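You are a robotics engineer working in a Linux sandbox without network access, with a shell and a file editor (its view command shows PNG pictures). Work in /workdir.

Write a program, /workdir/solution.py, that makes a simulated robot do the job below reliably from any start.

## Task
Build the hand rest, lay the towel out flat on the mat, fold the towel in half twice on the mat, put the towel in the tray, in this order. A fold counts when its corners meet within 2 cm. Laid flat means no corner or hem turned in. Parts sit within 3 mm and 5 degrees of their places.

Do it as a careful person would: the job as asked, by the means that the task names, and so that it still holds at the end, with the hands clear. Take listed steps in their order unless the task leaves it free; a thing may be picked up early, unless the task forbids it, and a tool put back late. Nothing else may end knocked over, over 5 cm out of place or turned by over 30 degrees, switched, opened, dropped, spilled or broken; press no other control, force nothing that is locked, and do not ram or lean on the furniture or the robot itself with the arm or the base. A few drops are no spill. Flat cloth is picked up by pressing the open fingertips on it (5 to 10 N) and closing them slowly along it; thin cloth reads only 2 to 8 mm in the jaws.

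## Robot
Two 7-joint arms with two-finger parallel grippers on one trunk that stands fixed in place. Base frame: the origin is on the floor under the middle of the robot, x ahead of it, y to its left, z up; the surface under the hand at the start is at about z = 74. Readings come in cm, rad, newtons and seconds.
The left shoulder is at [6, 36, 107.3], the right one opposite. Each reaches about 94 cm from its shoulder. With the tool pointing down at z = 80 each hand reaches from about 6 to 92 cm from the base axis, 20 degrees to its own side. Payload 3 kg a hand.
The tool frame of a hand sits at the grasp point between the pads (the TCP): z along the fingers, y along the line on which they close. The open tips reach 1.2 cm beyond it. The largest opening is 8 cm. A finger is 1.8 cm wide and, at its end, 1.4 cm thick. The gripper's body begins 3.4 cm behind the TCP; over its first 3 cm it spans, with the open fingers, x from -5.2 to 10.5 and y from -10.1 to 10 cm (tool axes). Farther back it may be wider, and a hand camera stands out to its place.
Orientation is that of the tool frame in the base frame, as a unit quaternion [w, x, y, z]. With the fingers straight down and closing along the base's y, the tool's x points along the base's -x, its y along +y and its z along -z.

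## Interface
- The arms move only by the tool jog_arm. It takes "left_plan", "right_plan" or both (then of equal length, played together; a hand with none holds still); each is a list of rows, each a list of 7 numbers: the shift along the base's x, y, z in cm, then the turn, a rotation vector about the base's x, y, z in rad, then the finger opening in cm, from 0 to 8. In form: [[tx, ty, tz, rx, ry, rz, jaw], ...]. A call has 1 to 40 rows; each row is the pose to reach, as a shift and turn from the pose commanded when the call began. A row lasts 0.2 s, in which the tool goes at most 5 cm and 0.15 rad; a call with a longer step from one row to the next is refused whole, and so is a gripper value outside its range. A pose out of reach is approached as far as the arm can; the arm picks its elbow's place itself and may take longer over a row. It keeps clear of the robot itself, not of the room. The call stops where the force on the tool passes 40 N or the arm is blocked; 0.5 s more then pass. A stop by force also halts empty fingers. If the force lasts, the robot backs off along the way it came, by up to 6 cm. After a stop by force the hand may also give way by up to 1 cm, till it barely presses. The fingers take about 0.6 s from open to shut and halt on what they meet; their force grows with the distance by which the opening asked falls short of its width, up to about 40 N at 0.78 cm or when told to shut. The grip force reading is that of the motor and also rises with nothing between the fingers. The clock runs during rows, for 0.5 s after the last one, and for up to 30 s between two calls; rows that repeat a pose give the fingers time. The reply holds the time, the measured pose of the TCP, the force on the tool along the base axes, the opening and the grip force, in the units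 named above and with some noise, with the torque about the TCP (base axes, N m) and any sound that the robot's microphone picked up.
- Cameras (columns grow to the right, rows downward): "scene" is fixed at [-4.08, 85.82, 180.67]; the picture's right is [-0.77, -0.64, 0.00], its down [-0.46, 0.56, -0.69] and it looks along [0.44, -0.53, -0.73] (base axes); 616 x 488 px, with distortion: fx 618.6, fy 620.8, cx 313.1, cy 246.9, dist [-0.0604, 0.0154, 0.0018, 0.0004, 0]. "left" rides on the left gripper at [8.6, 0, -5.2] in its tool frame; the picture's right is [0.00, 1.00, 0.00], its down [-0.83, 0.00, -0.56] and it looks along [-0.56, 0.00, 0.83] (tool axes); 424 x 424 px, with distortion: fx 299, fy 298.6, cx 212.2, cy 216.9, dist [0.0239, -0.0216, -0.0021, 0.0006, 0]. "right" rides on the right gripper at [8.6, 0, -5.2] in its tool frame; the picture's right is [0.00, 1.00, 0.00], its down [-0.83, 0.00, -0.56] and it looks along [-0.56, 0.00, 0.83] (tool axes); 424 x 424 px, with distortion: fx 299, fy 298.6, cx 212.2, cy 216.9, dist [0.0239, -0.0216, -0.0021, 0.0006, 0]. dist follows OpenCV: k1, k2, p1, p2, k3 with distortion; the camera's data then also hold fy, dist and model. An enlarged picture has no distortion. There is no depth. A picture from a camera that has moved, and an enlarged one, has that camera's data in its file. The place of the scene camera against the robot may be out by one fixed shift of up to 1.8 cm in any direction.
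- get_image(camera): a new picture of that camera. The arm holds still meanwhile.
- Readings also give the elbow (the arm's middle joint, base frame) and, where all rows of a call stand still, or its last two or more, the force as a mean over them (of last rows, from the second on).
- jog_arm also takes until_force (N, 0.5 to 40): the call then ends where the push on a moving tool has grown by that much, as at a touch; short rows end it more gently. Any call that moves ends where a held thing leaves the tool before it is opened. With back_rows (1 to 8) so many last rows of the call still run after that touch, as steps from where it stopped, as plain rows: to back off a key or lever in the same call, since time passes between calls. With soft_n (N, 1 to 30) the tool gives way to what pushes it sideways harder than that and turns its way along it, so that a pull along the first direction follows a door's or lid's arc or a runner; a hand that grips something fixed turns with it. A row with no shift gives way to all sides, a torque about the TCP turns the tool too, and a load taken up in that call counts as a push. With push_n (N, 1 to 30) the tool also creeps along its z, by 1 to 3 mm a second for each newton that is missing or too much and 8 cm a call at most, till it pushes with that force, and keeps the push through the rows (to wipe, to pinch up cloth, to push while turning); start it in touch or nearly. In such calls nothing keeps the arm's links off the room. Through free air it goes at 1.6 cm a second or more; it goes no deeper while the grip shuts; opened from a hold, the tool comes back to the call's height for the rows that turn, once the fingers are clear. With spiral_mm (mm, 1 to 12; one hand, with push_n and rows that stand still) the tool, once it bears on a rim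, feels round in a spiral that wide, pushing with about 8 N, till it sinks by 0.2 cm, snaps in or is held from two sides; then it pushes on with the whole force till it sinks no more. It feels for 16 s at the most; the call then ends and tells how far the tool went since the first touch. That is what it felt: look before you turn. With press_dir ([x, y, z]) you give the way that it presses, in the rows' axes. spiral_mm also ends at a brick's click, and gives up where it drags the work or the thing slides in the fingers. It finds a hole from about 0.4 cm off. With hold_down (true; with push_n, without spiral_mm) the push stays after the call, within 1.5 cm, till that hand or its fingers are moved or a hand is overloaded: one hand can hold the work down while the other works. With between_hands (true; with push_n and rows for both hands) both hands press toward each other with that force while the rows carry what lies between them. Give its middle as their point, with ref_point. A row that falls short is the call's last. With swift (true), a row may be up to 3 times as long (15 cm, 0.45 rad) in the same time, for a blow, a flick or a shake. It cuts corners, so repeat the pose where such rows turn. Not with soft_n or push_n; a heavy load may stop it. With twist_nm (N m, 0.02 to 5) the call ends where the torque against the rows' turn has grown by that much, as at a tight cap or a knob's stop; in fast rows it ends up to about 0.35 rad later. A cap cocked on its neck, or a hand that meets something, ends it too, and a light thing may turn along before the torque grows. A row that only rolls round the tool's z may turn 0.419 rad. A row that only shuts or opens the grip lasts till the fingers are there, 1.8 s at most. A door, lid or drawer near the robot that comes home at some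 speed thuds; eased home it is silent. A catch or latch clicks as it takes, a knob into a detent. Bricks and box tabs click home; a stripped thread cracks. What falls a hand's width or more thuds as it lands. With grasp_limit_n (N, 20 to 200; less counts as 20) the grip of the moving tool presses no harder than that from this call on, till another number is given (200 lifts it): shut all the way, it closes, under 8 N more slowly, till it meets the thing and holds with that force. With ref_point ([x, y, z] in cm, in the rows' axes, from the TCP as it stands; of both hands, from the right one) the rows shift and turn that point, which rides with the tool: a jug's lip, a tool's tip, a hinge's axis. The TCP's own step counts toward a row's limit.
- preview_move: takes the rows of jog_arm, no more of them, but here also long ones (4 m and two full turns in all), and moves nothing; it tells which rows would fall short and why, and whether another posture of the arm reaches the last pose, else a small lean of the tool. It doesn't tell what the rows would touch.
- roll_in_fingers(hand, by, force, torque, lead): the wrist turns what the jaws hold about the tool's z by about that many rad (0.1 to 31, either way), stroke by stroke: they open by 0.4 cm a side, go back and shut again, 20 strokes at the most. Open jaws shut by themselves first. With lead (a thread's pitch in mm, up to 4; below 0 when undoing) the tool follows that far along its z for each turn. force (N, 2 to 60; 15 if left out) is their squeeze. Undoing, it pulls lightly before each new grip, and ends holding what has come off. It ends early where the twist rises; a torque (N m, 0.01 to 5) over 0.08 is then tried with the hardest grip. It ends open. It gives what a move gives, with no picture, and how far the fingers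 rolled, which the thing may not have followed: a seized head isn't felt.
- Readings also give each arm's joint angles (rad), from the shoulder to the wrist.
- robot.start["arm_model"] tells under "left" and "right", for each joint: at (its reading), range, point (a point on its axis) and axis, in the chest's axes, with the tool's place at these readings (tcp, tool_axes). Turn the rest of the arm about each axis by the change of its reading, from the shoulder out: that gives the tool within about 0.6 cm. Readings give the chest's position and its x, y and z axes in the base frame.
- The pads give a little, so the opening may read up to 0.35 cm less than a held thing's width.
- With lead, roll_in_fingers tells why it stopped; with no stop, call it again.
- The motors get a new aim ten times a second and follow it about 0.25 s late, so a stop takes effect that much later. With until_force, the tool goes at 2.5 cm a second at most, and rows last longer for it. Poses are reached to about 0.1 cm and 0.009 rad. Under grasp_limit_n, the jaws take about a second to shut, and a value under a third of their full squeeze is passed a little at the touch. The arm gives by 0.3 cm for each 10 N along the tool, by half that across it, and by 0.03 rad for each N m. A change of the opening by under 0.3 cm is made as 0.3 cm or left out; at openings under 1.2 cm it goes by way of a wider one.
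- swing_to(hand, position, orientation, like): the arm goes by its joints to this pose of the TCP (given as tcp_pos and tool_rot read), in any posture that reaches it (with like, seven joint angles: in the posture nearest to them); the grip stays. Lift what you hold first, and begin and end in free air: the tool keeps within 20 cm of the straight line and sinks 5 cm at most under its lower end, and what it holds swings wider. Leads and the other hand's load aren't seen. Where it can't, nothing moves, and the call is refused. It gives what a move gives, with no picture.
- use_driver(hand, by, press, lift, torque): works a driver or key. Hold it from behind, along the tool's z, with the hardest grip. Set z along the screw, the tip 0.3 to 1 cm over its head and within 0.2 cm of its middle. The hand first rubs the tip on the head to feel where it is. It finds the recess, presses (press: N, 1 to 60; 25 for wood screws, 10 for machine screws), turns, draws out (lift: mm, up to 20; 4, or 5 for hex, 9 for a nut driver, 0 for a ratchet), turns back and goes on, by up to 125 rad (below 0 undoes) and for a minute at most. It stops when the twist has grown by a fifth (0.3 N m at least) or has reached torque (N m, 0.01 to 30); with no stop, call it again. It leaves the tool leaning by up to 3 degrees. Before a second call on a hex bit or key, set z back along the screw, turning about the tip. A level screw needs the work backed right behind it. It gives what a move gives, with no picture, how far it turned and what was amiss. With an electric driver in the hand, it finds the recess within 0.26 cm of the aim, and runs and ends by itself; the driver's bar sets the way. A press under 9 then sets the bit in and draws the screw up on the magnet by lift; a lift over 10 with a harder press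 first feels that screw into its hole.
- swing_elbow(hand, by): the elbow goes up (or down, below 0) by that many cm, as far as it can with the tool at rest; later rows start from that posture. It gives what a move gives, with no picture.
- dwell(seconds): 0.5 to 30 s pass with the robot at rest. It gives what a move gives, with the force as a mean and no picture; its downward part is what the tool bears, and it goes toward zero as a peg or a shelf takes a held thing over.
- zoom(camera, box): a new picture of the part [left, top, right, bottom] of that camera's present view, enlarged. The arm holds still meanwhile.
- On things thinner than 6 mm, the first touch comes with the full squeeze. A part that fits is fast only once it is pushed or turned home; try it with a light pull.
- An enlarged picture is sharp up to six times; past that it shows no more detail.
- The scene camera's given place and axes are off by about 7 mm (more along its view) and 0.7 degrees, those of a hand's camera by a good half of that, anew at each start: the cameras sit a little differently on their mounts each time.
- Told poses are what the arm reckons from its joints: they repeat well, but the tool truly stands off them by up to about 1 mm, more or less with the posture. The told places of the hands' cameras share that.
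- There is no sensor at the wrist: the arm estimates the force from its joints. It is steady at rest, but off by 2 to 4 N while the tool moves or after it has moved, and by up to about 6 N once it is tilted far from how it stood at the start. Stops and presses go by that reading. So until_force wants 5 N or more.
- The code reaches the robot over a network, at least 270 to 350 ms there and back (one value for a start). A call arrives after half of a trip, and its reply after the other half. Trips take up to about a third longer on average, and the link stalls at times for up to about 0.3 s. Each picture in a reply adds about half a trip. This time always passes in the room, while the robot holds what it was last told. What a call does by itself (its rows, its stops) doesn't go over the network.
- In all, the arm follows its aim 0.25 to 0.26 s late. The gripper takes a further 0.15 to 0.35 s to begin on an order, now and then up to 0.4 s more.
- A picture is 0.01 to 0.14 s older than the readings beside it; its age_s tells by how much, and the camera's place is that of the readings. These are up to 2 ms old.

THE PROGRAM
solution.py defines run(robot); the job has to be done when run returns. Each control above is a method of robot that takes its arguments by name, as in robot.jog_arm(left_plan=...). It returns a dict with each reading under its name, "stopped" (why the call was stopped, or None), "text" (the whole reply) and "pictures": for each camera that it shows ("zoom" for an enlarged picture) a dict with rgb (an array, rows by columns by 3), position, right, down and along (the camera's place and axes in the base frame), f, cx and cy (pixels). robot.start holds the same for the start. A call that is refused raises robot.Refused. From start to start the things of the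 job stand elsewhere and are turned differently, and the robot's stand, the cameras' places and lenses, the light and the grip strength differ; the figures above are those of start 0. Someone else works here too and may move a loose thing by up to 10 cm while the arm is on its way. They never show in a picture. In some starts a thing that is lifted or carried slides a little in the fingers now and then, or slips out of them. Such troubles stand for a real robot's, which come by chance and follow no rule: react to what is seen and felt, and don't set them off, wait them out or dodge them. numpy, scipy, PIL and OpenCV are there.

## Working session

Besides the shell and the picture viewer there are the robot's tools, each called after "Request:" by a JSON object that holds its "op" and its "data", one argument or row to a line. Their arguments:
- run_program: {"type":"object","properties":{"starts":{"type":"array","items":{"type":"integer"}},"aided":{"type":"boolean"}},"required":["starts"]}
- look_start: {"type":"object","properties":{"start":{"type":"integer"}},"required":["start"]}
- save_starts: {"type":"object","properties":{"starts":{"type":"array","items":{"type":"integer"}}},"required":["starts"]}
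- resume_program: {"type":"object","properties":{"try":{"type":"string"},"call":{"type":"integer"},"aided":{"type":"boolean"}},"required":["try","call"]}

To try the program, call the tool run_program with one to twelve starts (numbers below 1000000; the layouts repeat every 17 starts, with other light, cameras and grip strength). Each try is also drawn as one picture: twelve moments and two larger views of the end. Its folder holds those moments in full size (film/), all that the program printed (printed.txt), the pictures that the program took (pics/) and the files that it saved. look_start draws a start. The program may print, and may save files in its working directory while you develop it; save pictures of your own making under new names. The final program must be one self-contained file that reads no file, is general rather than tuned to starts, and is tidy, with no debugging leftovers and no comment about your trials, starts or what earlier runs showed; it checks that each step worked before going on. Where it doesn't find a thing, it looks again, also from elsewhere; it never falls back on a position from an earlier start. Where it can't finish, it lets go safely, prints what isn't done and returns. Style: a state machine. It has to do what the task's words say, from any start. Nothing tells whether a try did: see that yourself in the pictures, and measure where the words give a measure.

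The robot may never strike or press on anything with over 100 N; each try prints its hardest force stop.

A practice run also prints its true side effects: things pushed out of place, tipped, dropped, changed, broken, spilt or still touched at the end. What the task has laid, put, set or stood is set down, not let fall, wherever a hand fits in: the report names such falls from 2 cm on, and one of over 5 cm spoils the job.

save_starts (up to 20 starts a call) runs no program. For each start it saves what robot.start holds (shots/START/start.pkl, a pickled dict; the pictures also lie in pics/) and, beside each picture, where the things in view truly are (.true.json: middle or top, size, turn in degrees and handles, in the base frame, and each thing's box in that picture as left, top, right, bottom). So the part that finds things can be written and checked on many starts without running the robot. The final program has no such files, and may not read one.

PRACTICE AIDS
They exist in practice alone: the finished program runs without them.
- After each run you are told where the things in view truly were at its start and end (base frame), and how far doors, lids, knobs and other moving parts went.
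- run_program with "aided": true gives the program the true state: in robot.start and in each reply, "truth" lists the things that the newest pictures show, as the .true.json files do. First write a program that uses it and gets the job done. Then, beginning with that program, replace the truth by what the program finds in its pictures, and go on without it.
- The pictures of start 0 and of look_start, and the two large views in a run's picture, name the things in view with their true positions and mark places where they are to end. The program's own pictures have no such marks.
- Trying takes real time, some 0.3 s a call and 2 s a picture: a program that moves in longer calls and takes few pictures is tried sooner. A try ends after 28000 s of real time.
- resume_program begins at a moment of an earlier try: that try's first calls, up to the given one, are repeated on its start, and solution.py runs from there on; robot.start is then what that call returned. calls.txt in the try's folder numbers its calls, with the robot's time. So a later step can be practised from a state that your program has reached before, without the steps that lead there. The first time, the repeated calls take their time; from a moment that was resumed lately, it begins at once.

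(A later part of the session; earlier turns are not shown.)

```bash
cd /workdir; ls; ls src exp; cat src/a_base.py; cat src/b_rig.py
```

```text
__pycache__
dev.py
exp
m.sh
mk.sh
mont.py
pics
runs
shots
solution.py
src
start0
tmp
exp:
d1.py
e1.py
e10.py
e11.py
e12.py
e2.py
e3.py
e4.py
e5.py
e6.py
e7.py
e8.py
e9.py
rig0.py

src:
a_base.py
b_rig.py
import math

import cv2
import numpy as np
from scipy import ndimage, optimize
from scipy.spatial.transform import Rotation

HANDS = ("left", "right")
SIDE = {"left": 1.0, "right": -1.0}
OTHER = {"left": "right", "right": "left"}
UP = np.array([0.0, 0.0, 1.0])

# The hand, in tool axes; lengths are in cm throughout.
TIP = 1.2
CAMERA_AT = np.array([8.6, 0.0, -5.2])
CAMERA_TILT = 0.597
CAMERA_AXES = np.array([[0.0, 1.0, 0.0], [-0.827, 0.0, -0.562], [-0.562, 0.0, 0.827]]).T


# ---------------------------------------------------------------- geometry

def vec(*parts):
    """Joins numbers and sequences into one float vector."""
    return np.concatenate([np.atleast_1d(np.asarray(p, float)) for p in parts])


def unit(v):
    v = np.asarray(v, float)
    return v / max(np.linalg.norm(v), 1e-9)


def dist(a, b):
    return float(np.linalg.norm(np.asarray(a, float) - np.asarray(b, float)))


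def heading(angle):
    return np.array([math.cos(angle), math.sin(angle)])


def bearing(v):
    return math.atan2(v[1], v[0])


def across(v):
    """The plane vector turned a quarter turn to the left."""
    return np.array([-v[1], v[0]])


def wrap(angle, period=2 * math.pi):
    return (angle + period / 2) % period - period / 2


def turn(rotvec):
    return Rotation.from_rotvec(rotvec).as_matrix()


def rotvec(matrix):
    return Rotation.from_matrix(matrix).as_rotvec()


def tool_rot(yaw=0.0, pitch=0.0, roll=0.0):
    """Fingers down, closing across the direction yaw. Pitch swings the tips along yaw, roll to its left."""
    down = np.diag([-1.0, 1.0, -1.0])
    return turn([0, 0, yaw]) @ turn([0, -pitch, 0]) @ turn([roll, 0, 0]) @ down


class View:
    """A picture without distortion, and the camera that took it."""

    def __init__(self, picture):
        self.rgb = np.ascontiguousarray(picture["rgb"])
        self.pos = np.array(picture["position"], float)
        axes = np.array([picture["right"], picture["down"], picture["along"]], float).T
        self.rot = Rotation.from_matrix(axes).as_matrix()
        self.f = np.array([picture["f"], picture.get("fy", picture["f"])], float)
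        self.c = np.array([picture["cx"], picture["cy"]], float)
        if picture.get("dist") is not None:
            k = np.array([[self.f[0], 0, self.c[0]], [0, self.f[1], self.c[1]], [0, 0, 1]])
            maps = cv2.initUndistortRectifyMap(k, np.array(picture["dist"], float), None, k,
                                               self.rgb.shape[1::-1], cv2.CV_32FC1)
            self.rgb = cv2.remap(self.rgb, *maps, cv2.INTER_CUBIC, borderMode=cv2.BORDER_REPLICATE)

    def remount(self, error):
        """Shifts and turns the camera by an error of its mount, given in its own axes."""
        self.pos = self.pos + self.rot @ error[:3]
        self.rot = self.rot @ turn(error[3:])

    def project(self, points):
        local = (np.asarray(points, float) - self.pos) @ self.rot
        return local[..., :2] / np.maximum(local[..., 2:], 1e-3) * self.f + self.c

    def rays(self, pixels):
        flat = (np.asarray(pixels, float) - self.c) / self.f
        return np.concatenate([flat, np.ones_like(flat[..., :1])], -1) @ self.rot.T

    def on_plane(self, pixels, z):
        rays = self.rays(pixels)
        return self.pos + rays * (z - self.pos[2]) / np.minimum(rays[..., 2:], -1e-3)


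# ---------------------------------------------------------------- the robot

class Setback(Exception):
    """A step did not go as meant. The state machine looks again and takes it from there."""


def split_rot(hand, rot):
    """A tool orientation as a yaw, within the turn that the hand's wrist allows, and a lean."""
    swing = np.cross(-UP, rot[:, 2])
    lean = unit(swing) * math.atan2(np.linalg.norm(swing), -rot[2, 2])
    upright = turn(-lean) @ rot
    middle = -0.9 * SIDE[hand]
    yaw = middle + wrap(bearing(-upright[:2, 0]) - middle)
    return vec(yaw, turn([0, 0, -yaw]) @ lean)


def join_rot(parts):
    return turn([0, 0, parts[0]]) @ turn(parts[1:]) @ tool_rot()


def camera_pose(eye, yaw=0.0, tilt=0.0):
    """The tool pose that puts the hand's camera at eye, looking down and by tilt towards yaw."""
    rot = tool_rot(yaw, tilt - CAMERA_TILT)
    return np.asarray(eye, float) - rot @ CAMERA_AT, rot


class Rig:
    """Moves the hands to poses in the base frame, and keeps the newest readings."""

    def __init__(self, robot):
        self.robot = robot
        self.read = dict(robot.start)
        self.jaw = {h: 0.0 if self.read[h + "_grip_force"] > 5 else min(self.width(h), 8.0) for h in HANDS}
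        self.mount = {h: np.zeros(6) for h in HANDS}

    def call(self, name, **args):
        try:
            reply = getattr(self.robot, name)(**args)
        except self.robot.Refused as refusal:
            raise Setback(f"{name} was refused: {refusal}") from refusal
        self.read.update(reply)
        return reply

    def pos(self, hand):
        return np.array(self.read[hand + "_tcp_pos"], float)

    def rot(self, hand):
        w, x, y, z = self.read[hand + "_tool_rot"]
        return Rotation.from_quat([x, y, z, w]).as_matrix()

    def yaw(self, hand):
        return split_rot(hand, self.rot(hand))[0]

    def width(self, hand):
        return float(self.read[hand + "_gripper_width"])

    def squeeze(self, hand):
        return float(self.read[hand + "_grip_force"])

    def force(self, hand):
        return np.array(self.read[hand + "_wrist_force"], float)

    def jog(self, plans, **options):
        """Plays rows as they are; returns why the call stopped, or None."""
        rows = {h + "_plan": np.round(np.array(plan, float), 4).tolist() for h, plan in plans.items()}
        stopped = self.call("jog_arm", **rows, **options)["stopped"]
        for hand, plan in plans.items():
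            self.jaw[hand] = float(plan[-1][6])
        return stopped

    def follow(self, ways, step=4.5, **options):
        """Takes each hand through its (position, rotation, opening) stations; None keeps a value."""
        base = {h: (self.pos(h), self.rot(h)) for h in ways}
        now = {h: vec(base[h][0], split_rot(h, base[h][1]), self.jaw[h]) for h in ways}
        track = {h: [] for h in ways}
        for k in range(max(len(way) for way in ways.values())):
            goal = {h: now[h].copy() for h in ways}
            for hand, way in ways.items():
                pos, rot, jaw = (*way[k], None, None)[:3] if k < len(way) else (None, None, None)
                if pos is not None:
                    goal[hand][:3] = pos
                if rot is not None:
                    goal[hand][3:7] = split_rot(hand, rot)
                if jaw is not None:
                    goal[hand][7] = jaw
            count = max(1, *(math.ceil(max(dist(goal[h][:3], now[h][:3]) / step,
                                           dist(goal[h][3:7], now[h][3:7]) / 0.13)) for h in ways))
            for hand in ways:
                track[hand] += list(np.linspace(now[hand], goal[hand], count + 1)[1:])
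            now = goal
        for first in range(0, len(track[next(iter(ways))]), 40):
            plans = {}
            for hand, (pos, rot) in base.items():
                part = track[hand][first:first + 40]
                plans[hand] = [vec(s[:3] - pos, rotvec(join_rot(s[3:7]) @ rot.T), s[7]) for s in part]
                base[hand] = part[-1][:3], join_rot(part[-1][3:7])
            stopped = self.jog(plans, **options)
            if stopped:
                return stopped
        return None

    def travel(self, step=4.5, **ways):
        """Like follow, through free air: a stop is a setback."""
        stopped = self.follow(ways, step)
        if stopped:
            raise Setback(stopped)

    def go(self, hand, pos=None, rot=None, jaw=None, step=4.5):
        self.travel(step, **{hand: [(pos, rot, jaw)]})

    def grip(self, hand, jaw):
        self.jog({hand: [vec(np.zeros(6), jaw)]})

    def lower(self, hand, z, force=6.0):
        """Goes straight down to the height z, or to a touch before it; returns whether it touched."""
        return self.follow({hand: [(vec(self.pos(hand)[:2], z),)]}, 0.4, until_force=force) is not None

    def look(self, hand, around=None):
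        """A picture of the hand's camera; enlarged to the given points, if any."""
        if around is None:
            return self.corrected(hand, self.call("get_image", camera=hand)["pictures"][hand])
        whole = self.robot.start["pictures"][hand]
        size = whole["rgb"].shape[1]
        local = ((np.asarray(around, float) - self.pos(hand)) @ self.rot(hand) - CAMERA_AT) @ CAMERA_AXES
        pixels = local[:, :2] / np.maximum(local[:, 2:], 1.0) * whole["f"] + [whole["cx"], whole["cy"]]
        half = float(np.clip(np.ptp(pixels, axis=0).max() / 2, size / 10, size / 2))
        middle = np.clip((pixels.min(0) + pixels.max(0)) / 2, half, size - half)
        box = [int(round(v)) for v in vec(middle - half, middle + half)]
        return self.corrected(hand, self.call("zoom", camera=hand, box=box)["pictures"]["zoom"])

    def corrected(self, hand, picture):
        view = View(picture)
        view.remount(self.mount[hand])
        return view
```

```bash
cd /workdir; cat exp/rig0.py; cat exp/d1.py; cat dev.py; cat mk.sh m.sh mont.py
```

```text
import time, pickle
class Rig:
    def __init__(self, robot):
        self.robot=robot; self.r=dict(robot.start)
        self.jaw={h:(0.0 if self.r[h+'_grip_force']>5 else min(8.0,round(self.r[h+'_gripper_width']+0.01,1))) for h in HANDS}
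        self.t0=time.time(); self.truth=robot.start.get('truth')
    def take(self,r):
        self.r.update(r)
        if r.get('truth'): self.truth=r['truth']
        return r
    def pos(self,h): return np.array(self.r[h+'_tcp_pos'])
    def rot(self,h):
        q=self.r[h+'_tool_rot']; return Rotation.from_quat([q[1],q[2],q[3],q[0]]).as_matrix()
    def width(self,h): return self.r[h+'_gripper_width']
    def force(self,h): return np.array(self.r[h+'_wrist_force'])
    def path(self,ways,step=4.0,spin=0.13,**kw):
        """ways: {hand:[(pos,rot,jaw),...]} equal length"""
        hs=list(ways); n=len(ways[hs[0]])
        cur={h:(self.pos(h),self.rot(h),self.jaw[h]) for h in hs}
        base=dict(cur); seq={h:[] for h in hs}
        steps=step if hasattr(step,'__len__') else [step]*n
        for i in range(n):
            nxt={}
            m=1
            for h in hs:
                p,R,j=ways[h][i]
                nxt[h]=(cur[h][0] if p is None else np.array(p,float),cur[h][1] if R is None else R,cur[h][2] if j is None else j)
                m=max(m,math.ceil(dist(nxt[h][0],cur[h][0])/steps[i]),math.ceil(np.linalg.norm(rotvec(nxt[h][1]@cur[h][1].T))/spin))
            for h in hs:
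                rv=rotvec(nxt[h][1]@cur[h][1].T)
                for k in range(1,m+1):
                    t=k/m
                    seq[h].append((cur[h][0]+(nxt[h][0]-cur[h][0])*t,turn(rv*t)@cur[h][1],cur[h][2]+(nxt[h][2]-cur[h][2])*t))
            cur=nxt
        N=len(seq[hs[0]])
        for a in range(0,N,40):
            plans={h+'_plan':[[*map(float,p-base[h][0]),*map(float,rotvec(R@base[h][1].T)),float(j)] for p,R,j in seq[h][a:a+40]] for h in hs}
            r=self.take(self.robot.jog_arm(**plans,**kw))
            for h in hs:
                base[h]=seq[h][a:a+40][-1]; self.jaw[h]=base[h][2]
            if r['stopped']:
                print('STOP',r['stopped']); break
        return r
    def go(self,h,p=None,R=None,j=None,**kw): return self.path({h:[(p,R,j)]},**kw)
    def rows(self,h,rows,**kw):
        r=self.take(self.robot.jog_arm(**{h+'_plan':[[float(v) for v in x] for x in rows]},**kw)); self.jaw[h]=float(rows[-1][6]); return r
    def grip(self,h,j,**kw): return self.rows(h,[[0]*6+[j]],**kw)
    def look(self,c): return View(self.take(self.robot.get_image(camera=c))['pictures'][c])
    def zoom(self,c,box): return View(self.take(self.robot.zoom(camera=c,box=[int(b) for b in box]))['pictures']['zoom'])
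    def show(self,tag,hs=HANDS):
        print(f"[{tag}] t={self.r['time_s']} real={time.time()-self.t0:.0f}",*[f"{h[0]}: {self.r[h+'_tcp_pos']} F{self.r[h+'_wrist_force']} w{self.width(h)} g{self.r[h+'_grip_force']}" for h in hs],self.r.get('stopped'),flush=True)
    def thing(self,name): return [t for t in self.truth if t['name'].endswith(name)]
def cam_pose(eye,yaw=0.0,tilt=0.0):
    R=tool_rot(yaw,tilt-0.597)
    return np.array(eye,float)-R@np.array([8.6,0,-5.2]),R
def tow(g,tag):
    t=g.thing('towel')
    if t: t=t[0]; print('   towel',tag,t['centre'],t['own_corners'],'top',t['top_z'],'open',t['lies_open'])
def pinch(g,h,xy,yaw=0,jaw=4,z0=74.2,force=7,R=None,n=10):
    R=tool_rot(yaw) if R is None else R
    g.path({h:[(vec(xy,max(z0+10,0)),R,jaw),(vec(xy,z0+3.0),R,jaw)]}); g.show('above',[h])
    g.rows(h,[[0,0,-0.4*i,0,0,0,jaw] for i in range(1,9)],until_force=6); g.show('touch',[h])
    g.rows(h,[[0,0,0,0,0,0,jaw]]*3+[[0,0,0,0,0,0,jaw*(1-i/n)] for i in range(1,n+1)]+[[0]*7]*3,push_n=force); g.show('shut',[h])
def pinch(g,h,xy,yaw=0,jaw=4,z0=74.2,force=7,R=None,rate=0.3):
    R=tool_rot(yaw) if R is None else R
    g.path({h:[(vec(xy,max(z0+10,0)),R,jaw),(vec(xy,z0+2.8),R,jaw)]})
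    g.rows(h,[[0,0,-0.4*i,0,0,0,jaw] for i in range(1,12)],until_force=6); z=g.pos(h)[2]
    w=jaw; k=0
    for k in range(6):
        n=max(1,math.ceil(w/rate))
        r=g.rows(h,[[0,0,0,0,0,0,w]]*3+[[0,0,0,0,0,0,w*(1-i/n)] for i in range(1,n+1)]+[[0]*7]*2,push_n=force)
        w=g.width(h)
        if not r['stopped']: break
    print(f'  pinch touch {z} calls {k+1} w {w} g {g.r[h+"_grip_force"]} z {g.pos(h)[2]} F {g.force(h)}')
def corners(g): return np.array(g.thing('towel')[0]['own_corners'])
def epinch(g,h,p,d,yaw,jaw=3.0,out=0.3,z0=74.2,force=7,drop=0.0,follow=1.0,rate=0.3,high=8):
    """p edge point, d inward; drop: outer finger lower by that"""
    d=unit(d); xy=np.array(p[:2])+d*(jaw/2-out)
    ang=math.asin(drop/(jaw+0.7))
    R=turn(-ang*vec(across(d),0))@tool_rot(yaw)
    g.path({h:[(vec(xy,z0+high),R,jaw),(vec(xy,z0+2.8),R,jaw)]})
    g.rows(h,[[0,0,-0.4*i,0,0,0,jaw] for i in range(1,12)],until_force=6); z=g.pos(h)[2]
    w=jaw
    for k in range(6):
        js=list(np.arange(w-0.35,1.19,-0.35))+[0.0]
        rows=[[0,0,0,0,0,0,w]]*3+[[*(d*follow*max(w-max(j,0.6),0)/2),0,0,0,0,j] for j in js]
        r=g.rows(h,rows+[rows[-1]]*2,push_n=force)
        w=g.width(h)
        if not r['stopped']: break
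    print(f'  epinch touch {z} calls {k+1} w {w} g {g.r[h+"_grip_force"]} at {g.pos(h)} F {g.force(h)}')
def overview(g,m,tag=''):
    g.path({'left':[(vec(45,40,105),tool_rot(0),8)],'right':[(*cam_pose([m[0],m[1],115],0,0),8)]})
    g.look('right'); tow(g,tag)
def rpinch(g,h,p,d,yaw,jaw=4.5,out=0.4,z0=74.2,force=7,drop=0.9,wend=1.6,maxroll=0.3,high=8,step=0.35,cb=None):
    d=vec(unit(d),0); ax=-vec(across(d[:2]),0)
    def pose(w):
        ang=min(maxroll,math.asin(drop/(w+1.4))); T=turn(ang*ax)
        return inner+T@(-d*w/2+UP*1.2), T@tool_rot(yaw)
    inner=vec(np.array(p[:2]),z0+drop)+d*(jaw-out)
    P,R=pose(jaw)
    g.path({h:[(P+UP*high,R,jaw),(P+UP*1.2,R,jaw)]})
    g.rows(h,[[0,0,-0.4*i,0,0,0,jaw] for i in range(1,12)],until_force=6); z=g.pos(h)[2]-P[2]
    w=jaw
    for k in range(6):
        P,R=pose(w)
        js=list(np.arange(w-step,wend-0.01,-step))+[0.0]
        rows=[[0,0,0,0,0,0,w]]*3
        for j in js:
            P2,R2=pose(max(j,min(w,wend)))
            rows.append([*(P2-P),*rotvec(R2@R.T),j])
        r=g.rows(h,rows+[rows[-1]]*2,push_n=force,press_dir=[0,0,-1])
        w=g.width(h)
        if not r['stopped']: break
        print('    stop at',w,g.r[h+"_grip_force"],r['stopped'][:70])
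    print(f'  rpinch touch {z:.2f} calls {k+1} w {w} g {g.r[h+"_grip_force"]} at {g.pos(h)} F {g.force(h)}')
    g.grip(h,0); print('   reshut',g.width(h),g.r[h+"_grip_force"])
def zoomat(g,c,p,s=60):
    v=g.look(c); u=v.project(p); u=np.clip(u,s,424-s); g.zoom(c,[u[0]-s,u[1]-s,u[0]+s,u[1]+s])
import json,time
def run(robot):
    t0=time.time()
    g=Rig(robot); P=math.pi
    T=lambda n:[t for t in robot.start['truth'] if t['name'].endswith(n)]
    m=np.array(T('mat')[0]['top']); json.dump(robot.start['truth'],open('truth.json','w'))
    park={h:(vec(33,SIDE[h]*max(52,SIDE[h]*m[1]+50),110),tool_rot(0),8) for h in HANDS}
    log=[]
    def shot(h,tag,around=None):
        r=g.call('get_image',camera=h); log.append((tag,h,r['truth']))
    for h in ('right','left'):
        s=SIDE[h]
        g.travel(**{h:[(*camera_pose(m+[-2,3*s,44]),8)],OTHER[h]:[park[OTHER[h]]]}); shot(h,'cal')
        for aim,yaw,tilt,d in [((0,0),0.9*s,0.3,42),((-12,10*s),0.6*s,0.6,22),((-12,-8*s),-1.4*s,0.6,22),((0,0),-1.9*s,0.3,42)]:
            eye=m+vec(aim,0)+vec(-heading(yaw)*math.sin(tilt),math.cos(tilt))*d
            p,R=camera_pose(eye,yaw,tilt); g.go(h,p,R); shot(h,'cal'); 
            e=dist(p,g.pos(h))
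            if e>0.3: print('off',h,aim,e)
        if h=='right':
            g.go(h,*camera_pose(m+[6,-28,44])); shot(h,'heap')
    h='left'
    for eye,yaw,tilt in [((-8,24,40),0,0.1),((4,40,40),0,0)]:
        g.go(h,*camera_pose(m+eye,yaw,tilt)); shot(h,'over')
    tr=log[-1][2]
    for t in tr:
        n=t['name'].split()[-1]
        if n in('foot','leg','cradle','cushion'):
            c=np.array(t['centre']); hh=22 if n=='leg' else 27
            g.go(h,*camera_pose(vec(c[:2]-[3,0],74+hh),0,0.15)); shot(h,n)
    json.dump(log,open('log.json','w')); print('real',time.time()-t0,t0)
import json,glob,sys,os
import numpy as np, cv2
from PIL import Image
def pic(path):
    d=json.load(open(path[:-4]+'.json')); d['rgb']=np.array(Image.open(path).convert('RGB')); return d
def tri(vs,us):
    A=np.zeros((3,3)); b=np.zeros(3)
    for v,u in zip(vs,us):
        r=v.rays(np.array(u,float)); r/=np.linalg.norm(r); M=np.eye(3)-np.outer(r,r); A+=M; b+=M@v.pos
    return np.linalg.solve(A,b)
#!/bin/bash
cd /workdir; cat "$@" > solution.py; python3 -m py_compile solution.py
#!/bin/bash
# m.sh run cols size [grep]
cd /workdir; d=$(ls -d runs/$1_* | head -1); python3 mont.py tmp/a.png $2 $3 $(ls $d/pics/*.png | grep -v /000_ | grep -E "${4:-.}")
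import sys,glob
from PIL import Image, ImageDraw
out=sys.argv[1]; cols=int(sys.argv[2]); size=int(sys.argv[3]); fs=sys.argv[4:]
rows=(len(fs)+cols-1)//cols
ims=[Image.open(f).convert('RGB') for f in fs]
ims=[im.resize((size,int(im.height*size/im.width)),Image.LANCZOS) for im in ims]
H=max(im.height for im in ims)
W=Image.new('RGB',(cols*size,rows*H))
for i,(f,im) in enumerate(zip(fs,ims)):
    ImageDraw.Draw(im).text((3,3),f.split('/')[-1][:-4] if len(set(x.split('/')[-1] for x in fs))==len(fs) else f.split('/')[1]+'/'+f.split('/')[-1][:-4],fill=(255,255,0))
    W.paste(im,((i%cols)*size,(i//cols)*H))
W.save(out)
```

```bash
cd /workdir; ls runs/018_start0/pics | head -50; python3 -c "
import json
t=json.load(open('runs/018_start0/truth.json'))
for x in t: print(x)
l=json.load(open('runs/018_start0/log.json'))
print([(a,b) for a,b,c in l])
"; cat runs/018_start0/pics/0*1_right.json | head -5; python3 mont.py tmp/a.png 6 300 $(ls runs/018_start0/pics/*.png | grep -v /000_); nproc; free -g
```

```text
000_left.json
000_left.png
000_right.json
000_right.png
000_scene.json
000_scene.png
002_right.json
002_right.png
005_right.json
005_right.png
007_right.json
007_right.png
010_right.json
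010_right.png
012_right.json
012_right.png
015_right.json
015_right.png
017_left.json
017_left.png
020_left.json
020_left.png
022_left.json
022_left.png
025_left.json
025_left.png
027_left.json
027_left.png
030_left.json
030_left.png
032_left.json
032_left.png
034_left.json
034_left.png
037_left.json
037_left.png
039_left.json
039_left.png
041_left.json
041_left.png
044_left.json
044_left.png
{'name': 'hand rest foot', 'centre': [67.7, 39.2, 75.4], 'size': [20.0, 7.5, 2.8], 'yaw': 112.0, 'tilt': 0, 'foot_top_z': [74.0, 76.8]}
{'name': 'hand rest leg', 'centre': [37.1, 35.9, 77.1], 'size': [2.7, 2.6, 6.2], 'yaw': -129.0, 'tilt': 0, 'foot_top_z': [74.0, 80.2]}
{'name': 'hand rest leg', 'centre': [49.1, 50.5, 77.1], 'size': [2.7, 2.6, 6.2], 'yaw': -24.0, 'tilt': 0, 'foot_top_z': [74.0, 80.2]}
{'name': 'hand rest cradle', 'centre': [46.1, 36.1, 75.3], 'size': [20.0, 5.6, 2.6], 'yaw': 99.0, 'tilt': 0, 'foot_top_z': [74.0, 76.6]}
{'name': 'hand rest cushion', 'centre': [55.4, 37.7, 75.5], 'size': [18.6, 4.4, 3.0], 'yaw': -90.0, 'tilt': 0, 'foot_top_z': [74.0, 77.0]}
{'name': 'towel', 'centre': [73.8, -25.1, 76.2], 'corners': [[65.0, -31.0, 74.7], [85.7, -30.1, 74.8], [85.0, -23.0, 76.4], [71.6, -10.2, 75.7]], 'top_z': 81.1, 'own_corners': [[65.0, -31.0, 74.7], [72.4, -21.8, 74.3], [71.6, -10.2, 75.7], [85.7, -30.1, 74.8]], 'lies_open': 0.34}
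{'name': 'mat', 'top': [53.5, 7.4, 74.2], 'size': [35.0, 36.0], 'yaw': 90.0}
{'name': 'tray', 'top': [45.8, -25.0, 74.4], 'size': [19.9, 19.9], 'yaw': -93.0}
{'name': 'tray', 'centre': [45.8, -25.0, 75.1], 'size': [20.5, 20.5, 2.2], 'yaw': -93.0, 'tilt': 0, 'foot_top_z': [74.0, 76.2]}
[('cal', 'right'), ('cal', 'right'), ('cal', 'right'), ('cal', 'right'), ('cal', 'right'), ('heap', 'right'), ('cal', 'left'), ('cal', 'left'), ('cal', 'left'), ('cal', 'left'), ('cal', 'left'), ('over', 'left'), ('over', 'left'), ('foot', 'left'), ('leg', 'left'), ('leg', 'left'), ('cradle', 'left'), ('cushion', 'left')]
2
               total        used        free      shared  buff/cache   available
Mem:               3           0           3           0           0           3
Swap:              0           0           0cat: 'runs/018_start0/pics/0*1_right.json': No such file or directory
```

View /workdir/tmp/a.png

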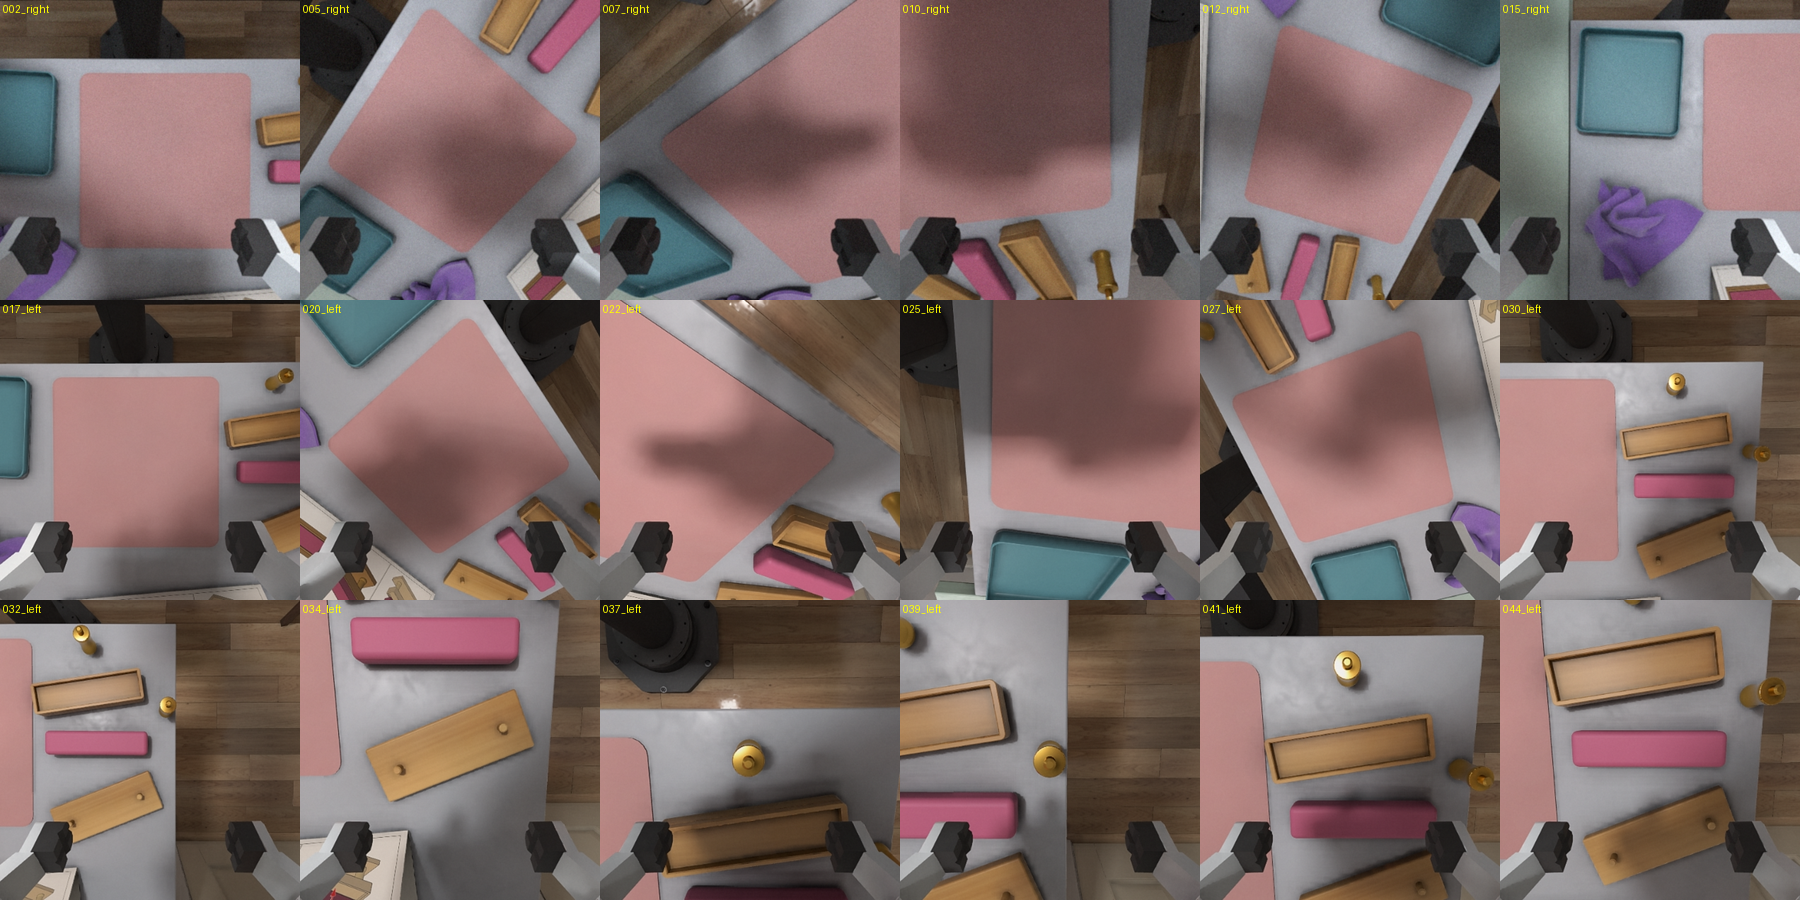

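```bash
cd /workdir; fs=""; for s in 0 1 2 3 4 5 6 7 8 9 11 12; do fs="$fs $(ls runs/018_start$s/pics/*_left.png | grep -v /000_ | sed -n 6p)"; done; for s in 0 1 2 3 4 5 6 7 8 9 11 12; do fs="$fs $(ls runs/018_start$s/pics/*_right.png | grep -v /000_ | sed -n 6p)"; done; python3 mont.py tmp/a.png 6 320 $fs; cat runs/018_start0/pics/002_right.json
```

```text
{"position": [51.44, 4.38, 118.25], "right": [-0.0005, 1.0, 0.0002], "down": [1.0, 0.0005, 0.0012], "along": [0.0012, 0.0002, -1.0], "f": 299.0, "cx": 212.2, "cy": 216.9, "fy": 298.6, "dist": [0.0239, -0.0216, -0.0021, 0.0006, 0], "model": "radial", "age_s": 0.12}
```

View /workdir/tmp/a.png

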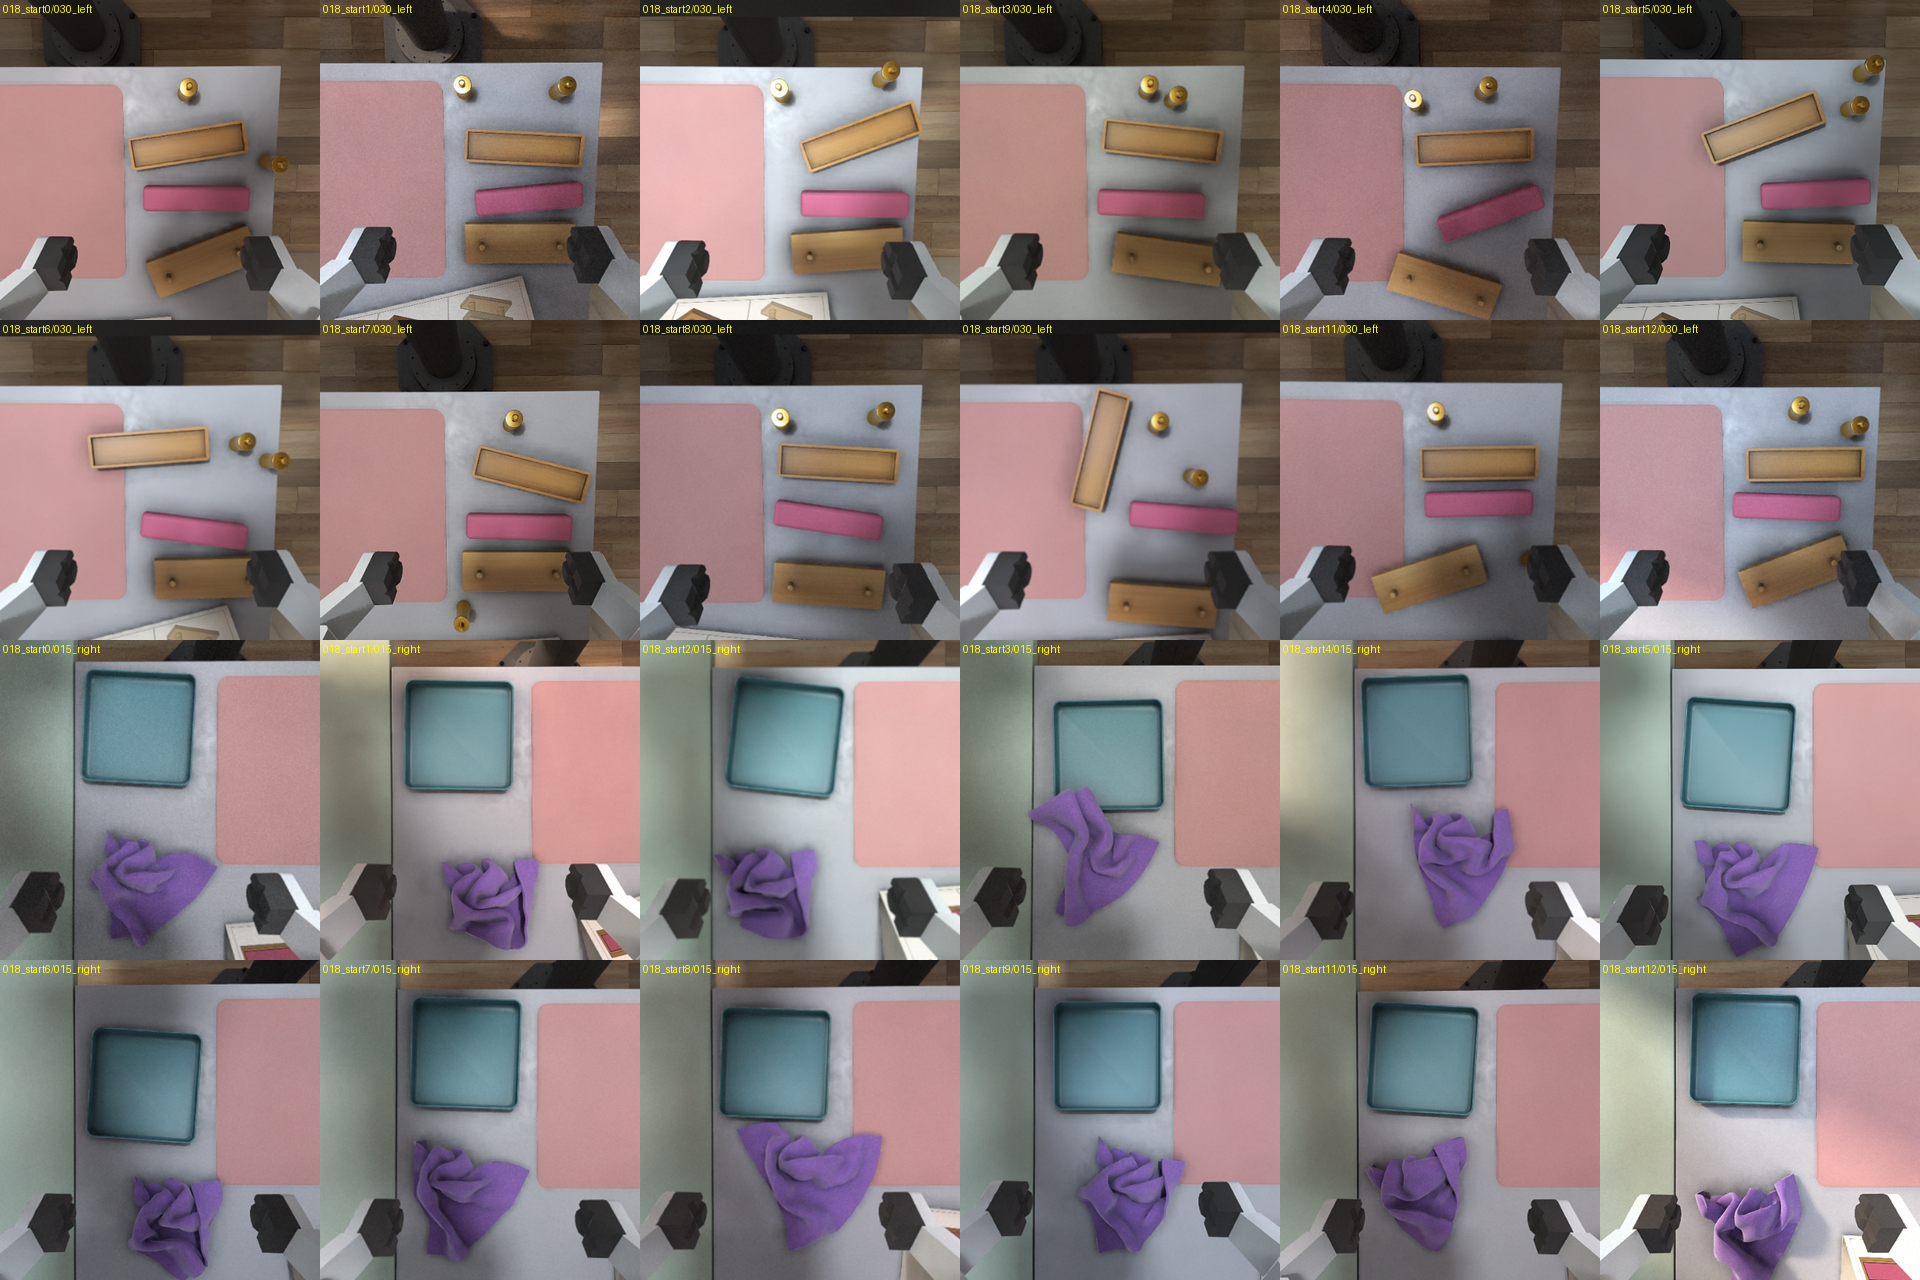

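```bash
cd /workdir; python3 mont.py tmp/a.png 3 616 shots/{0,1,3,6,9,12}/pics/*scene.png; ls shots/0 shots/0/pics
```

```text
shots/0:
pics
start.pkl

shots/0/pics:
000_left.json
000_left.png
000_left.true.json
000_right.json
000_right.png
000_right.true.json
000_scene.json
000_scene.png
000_scene.true.json
```

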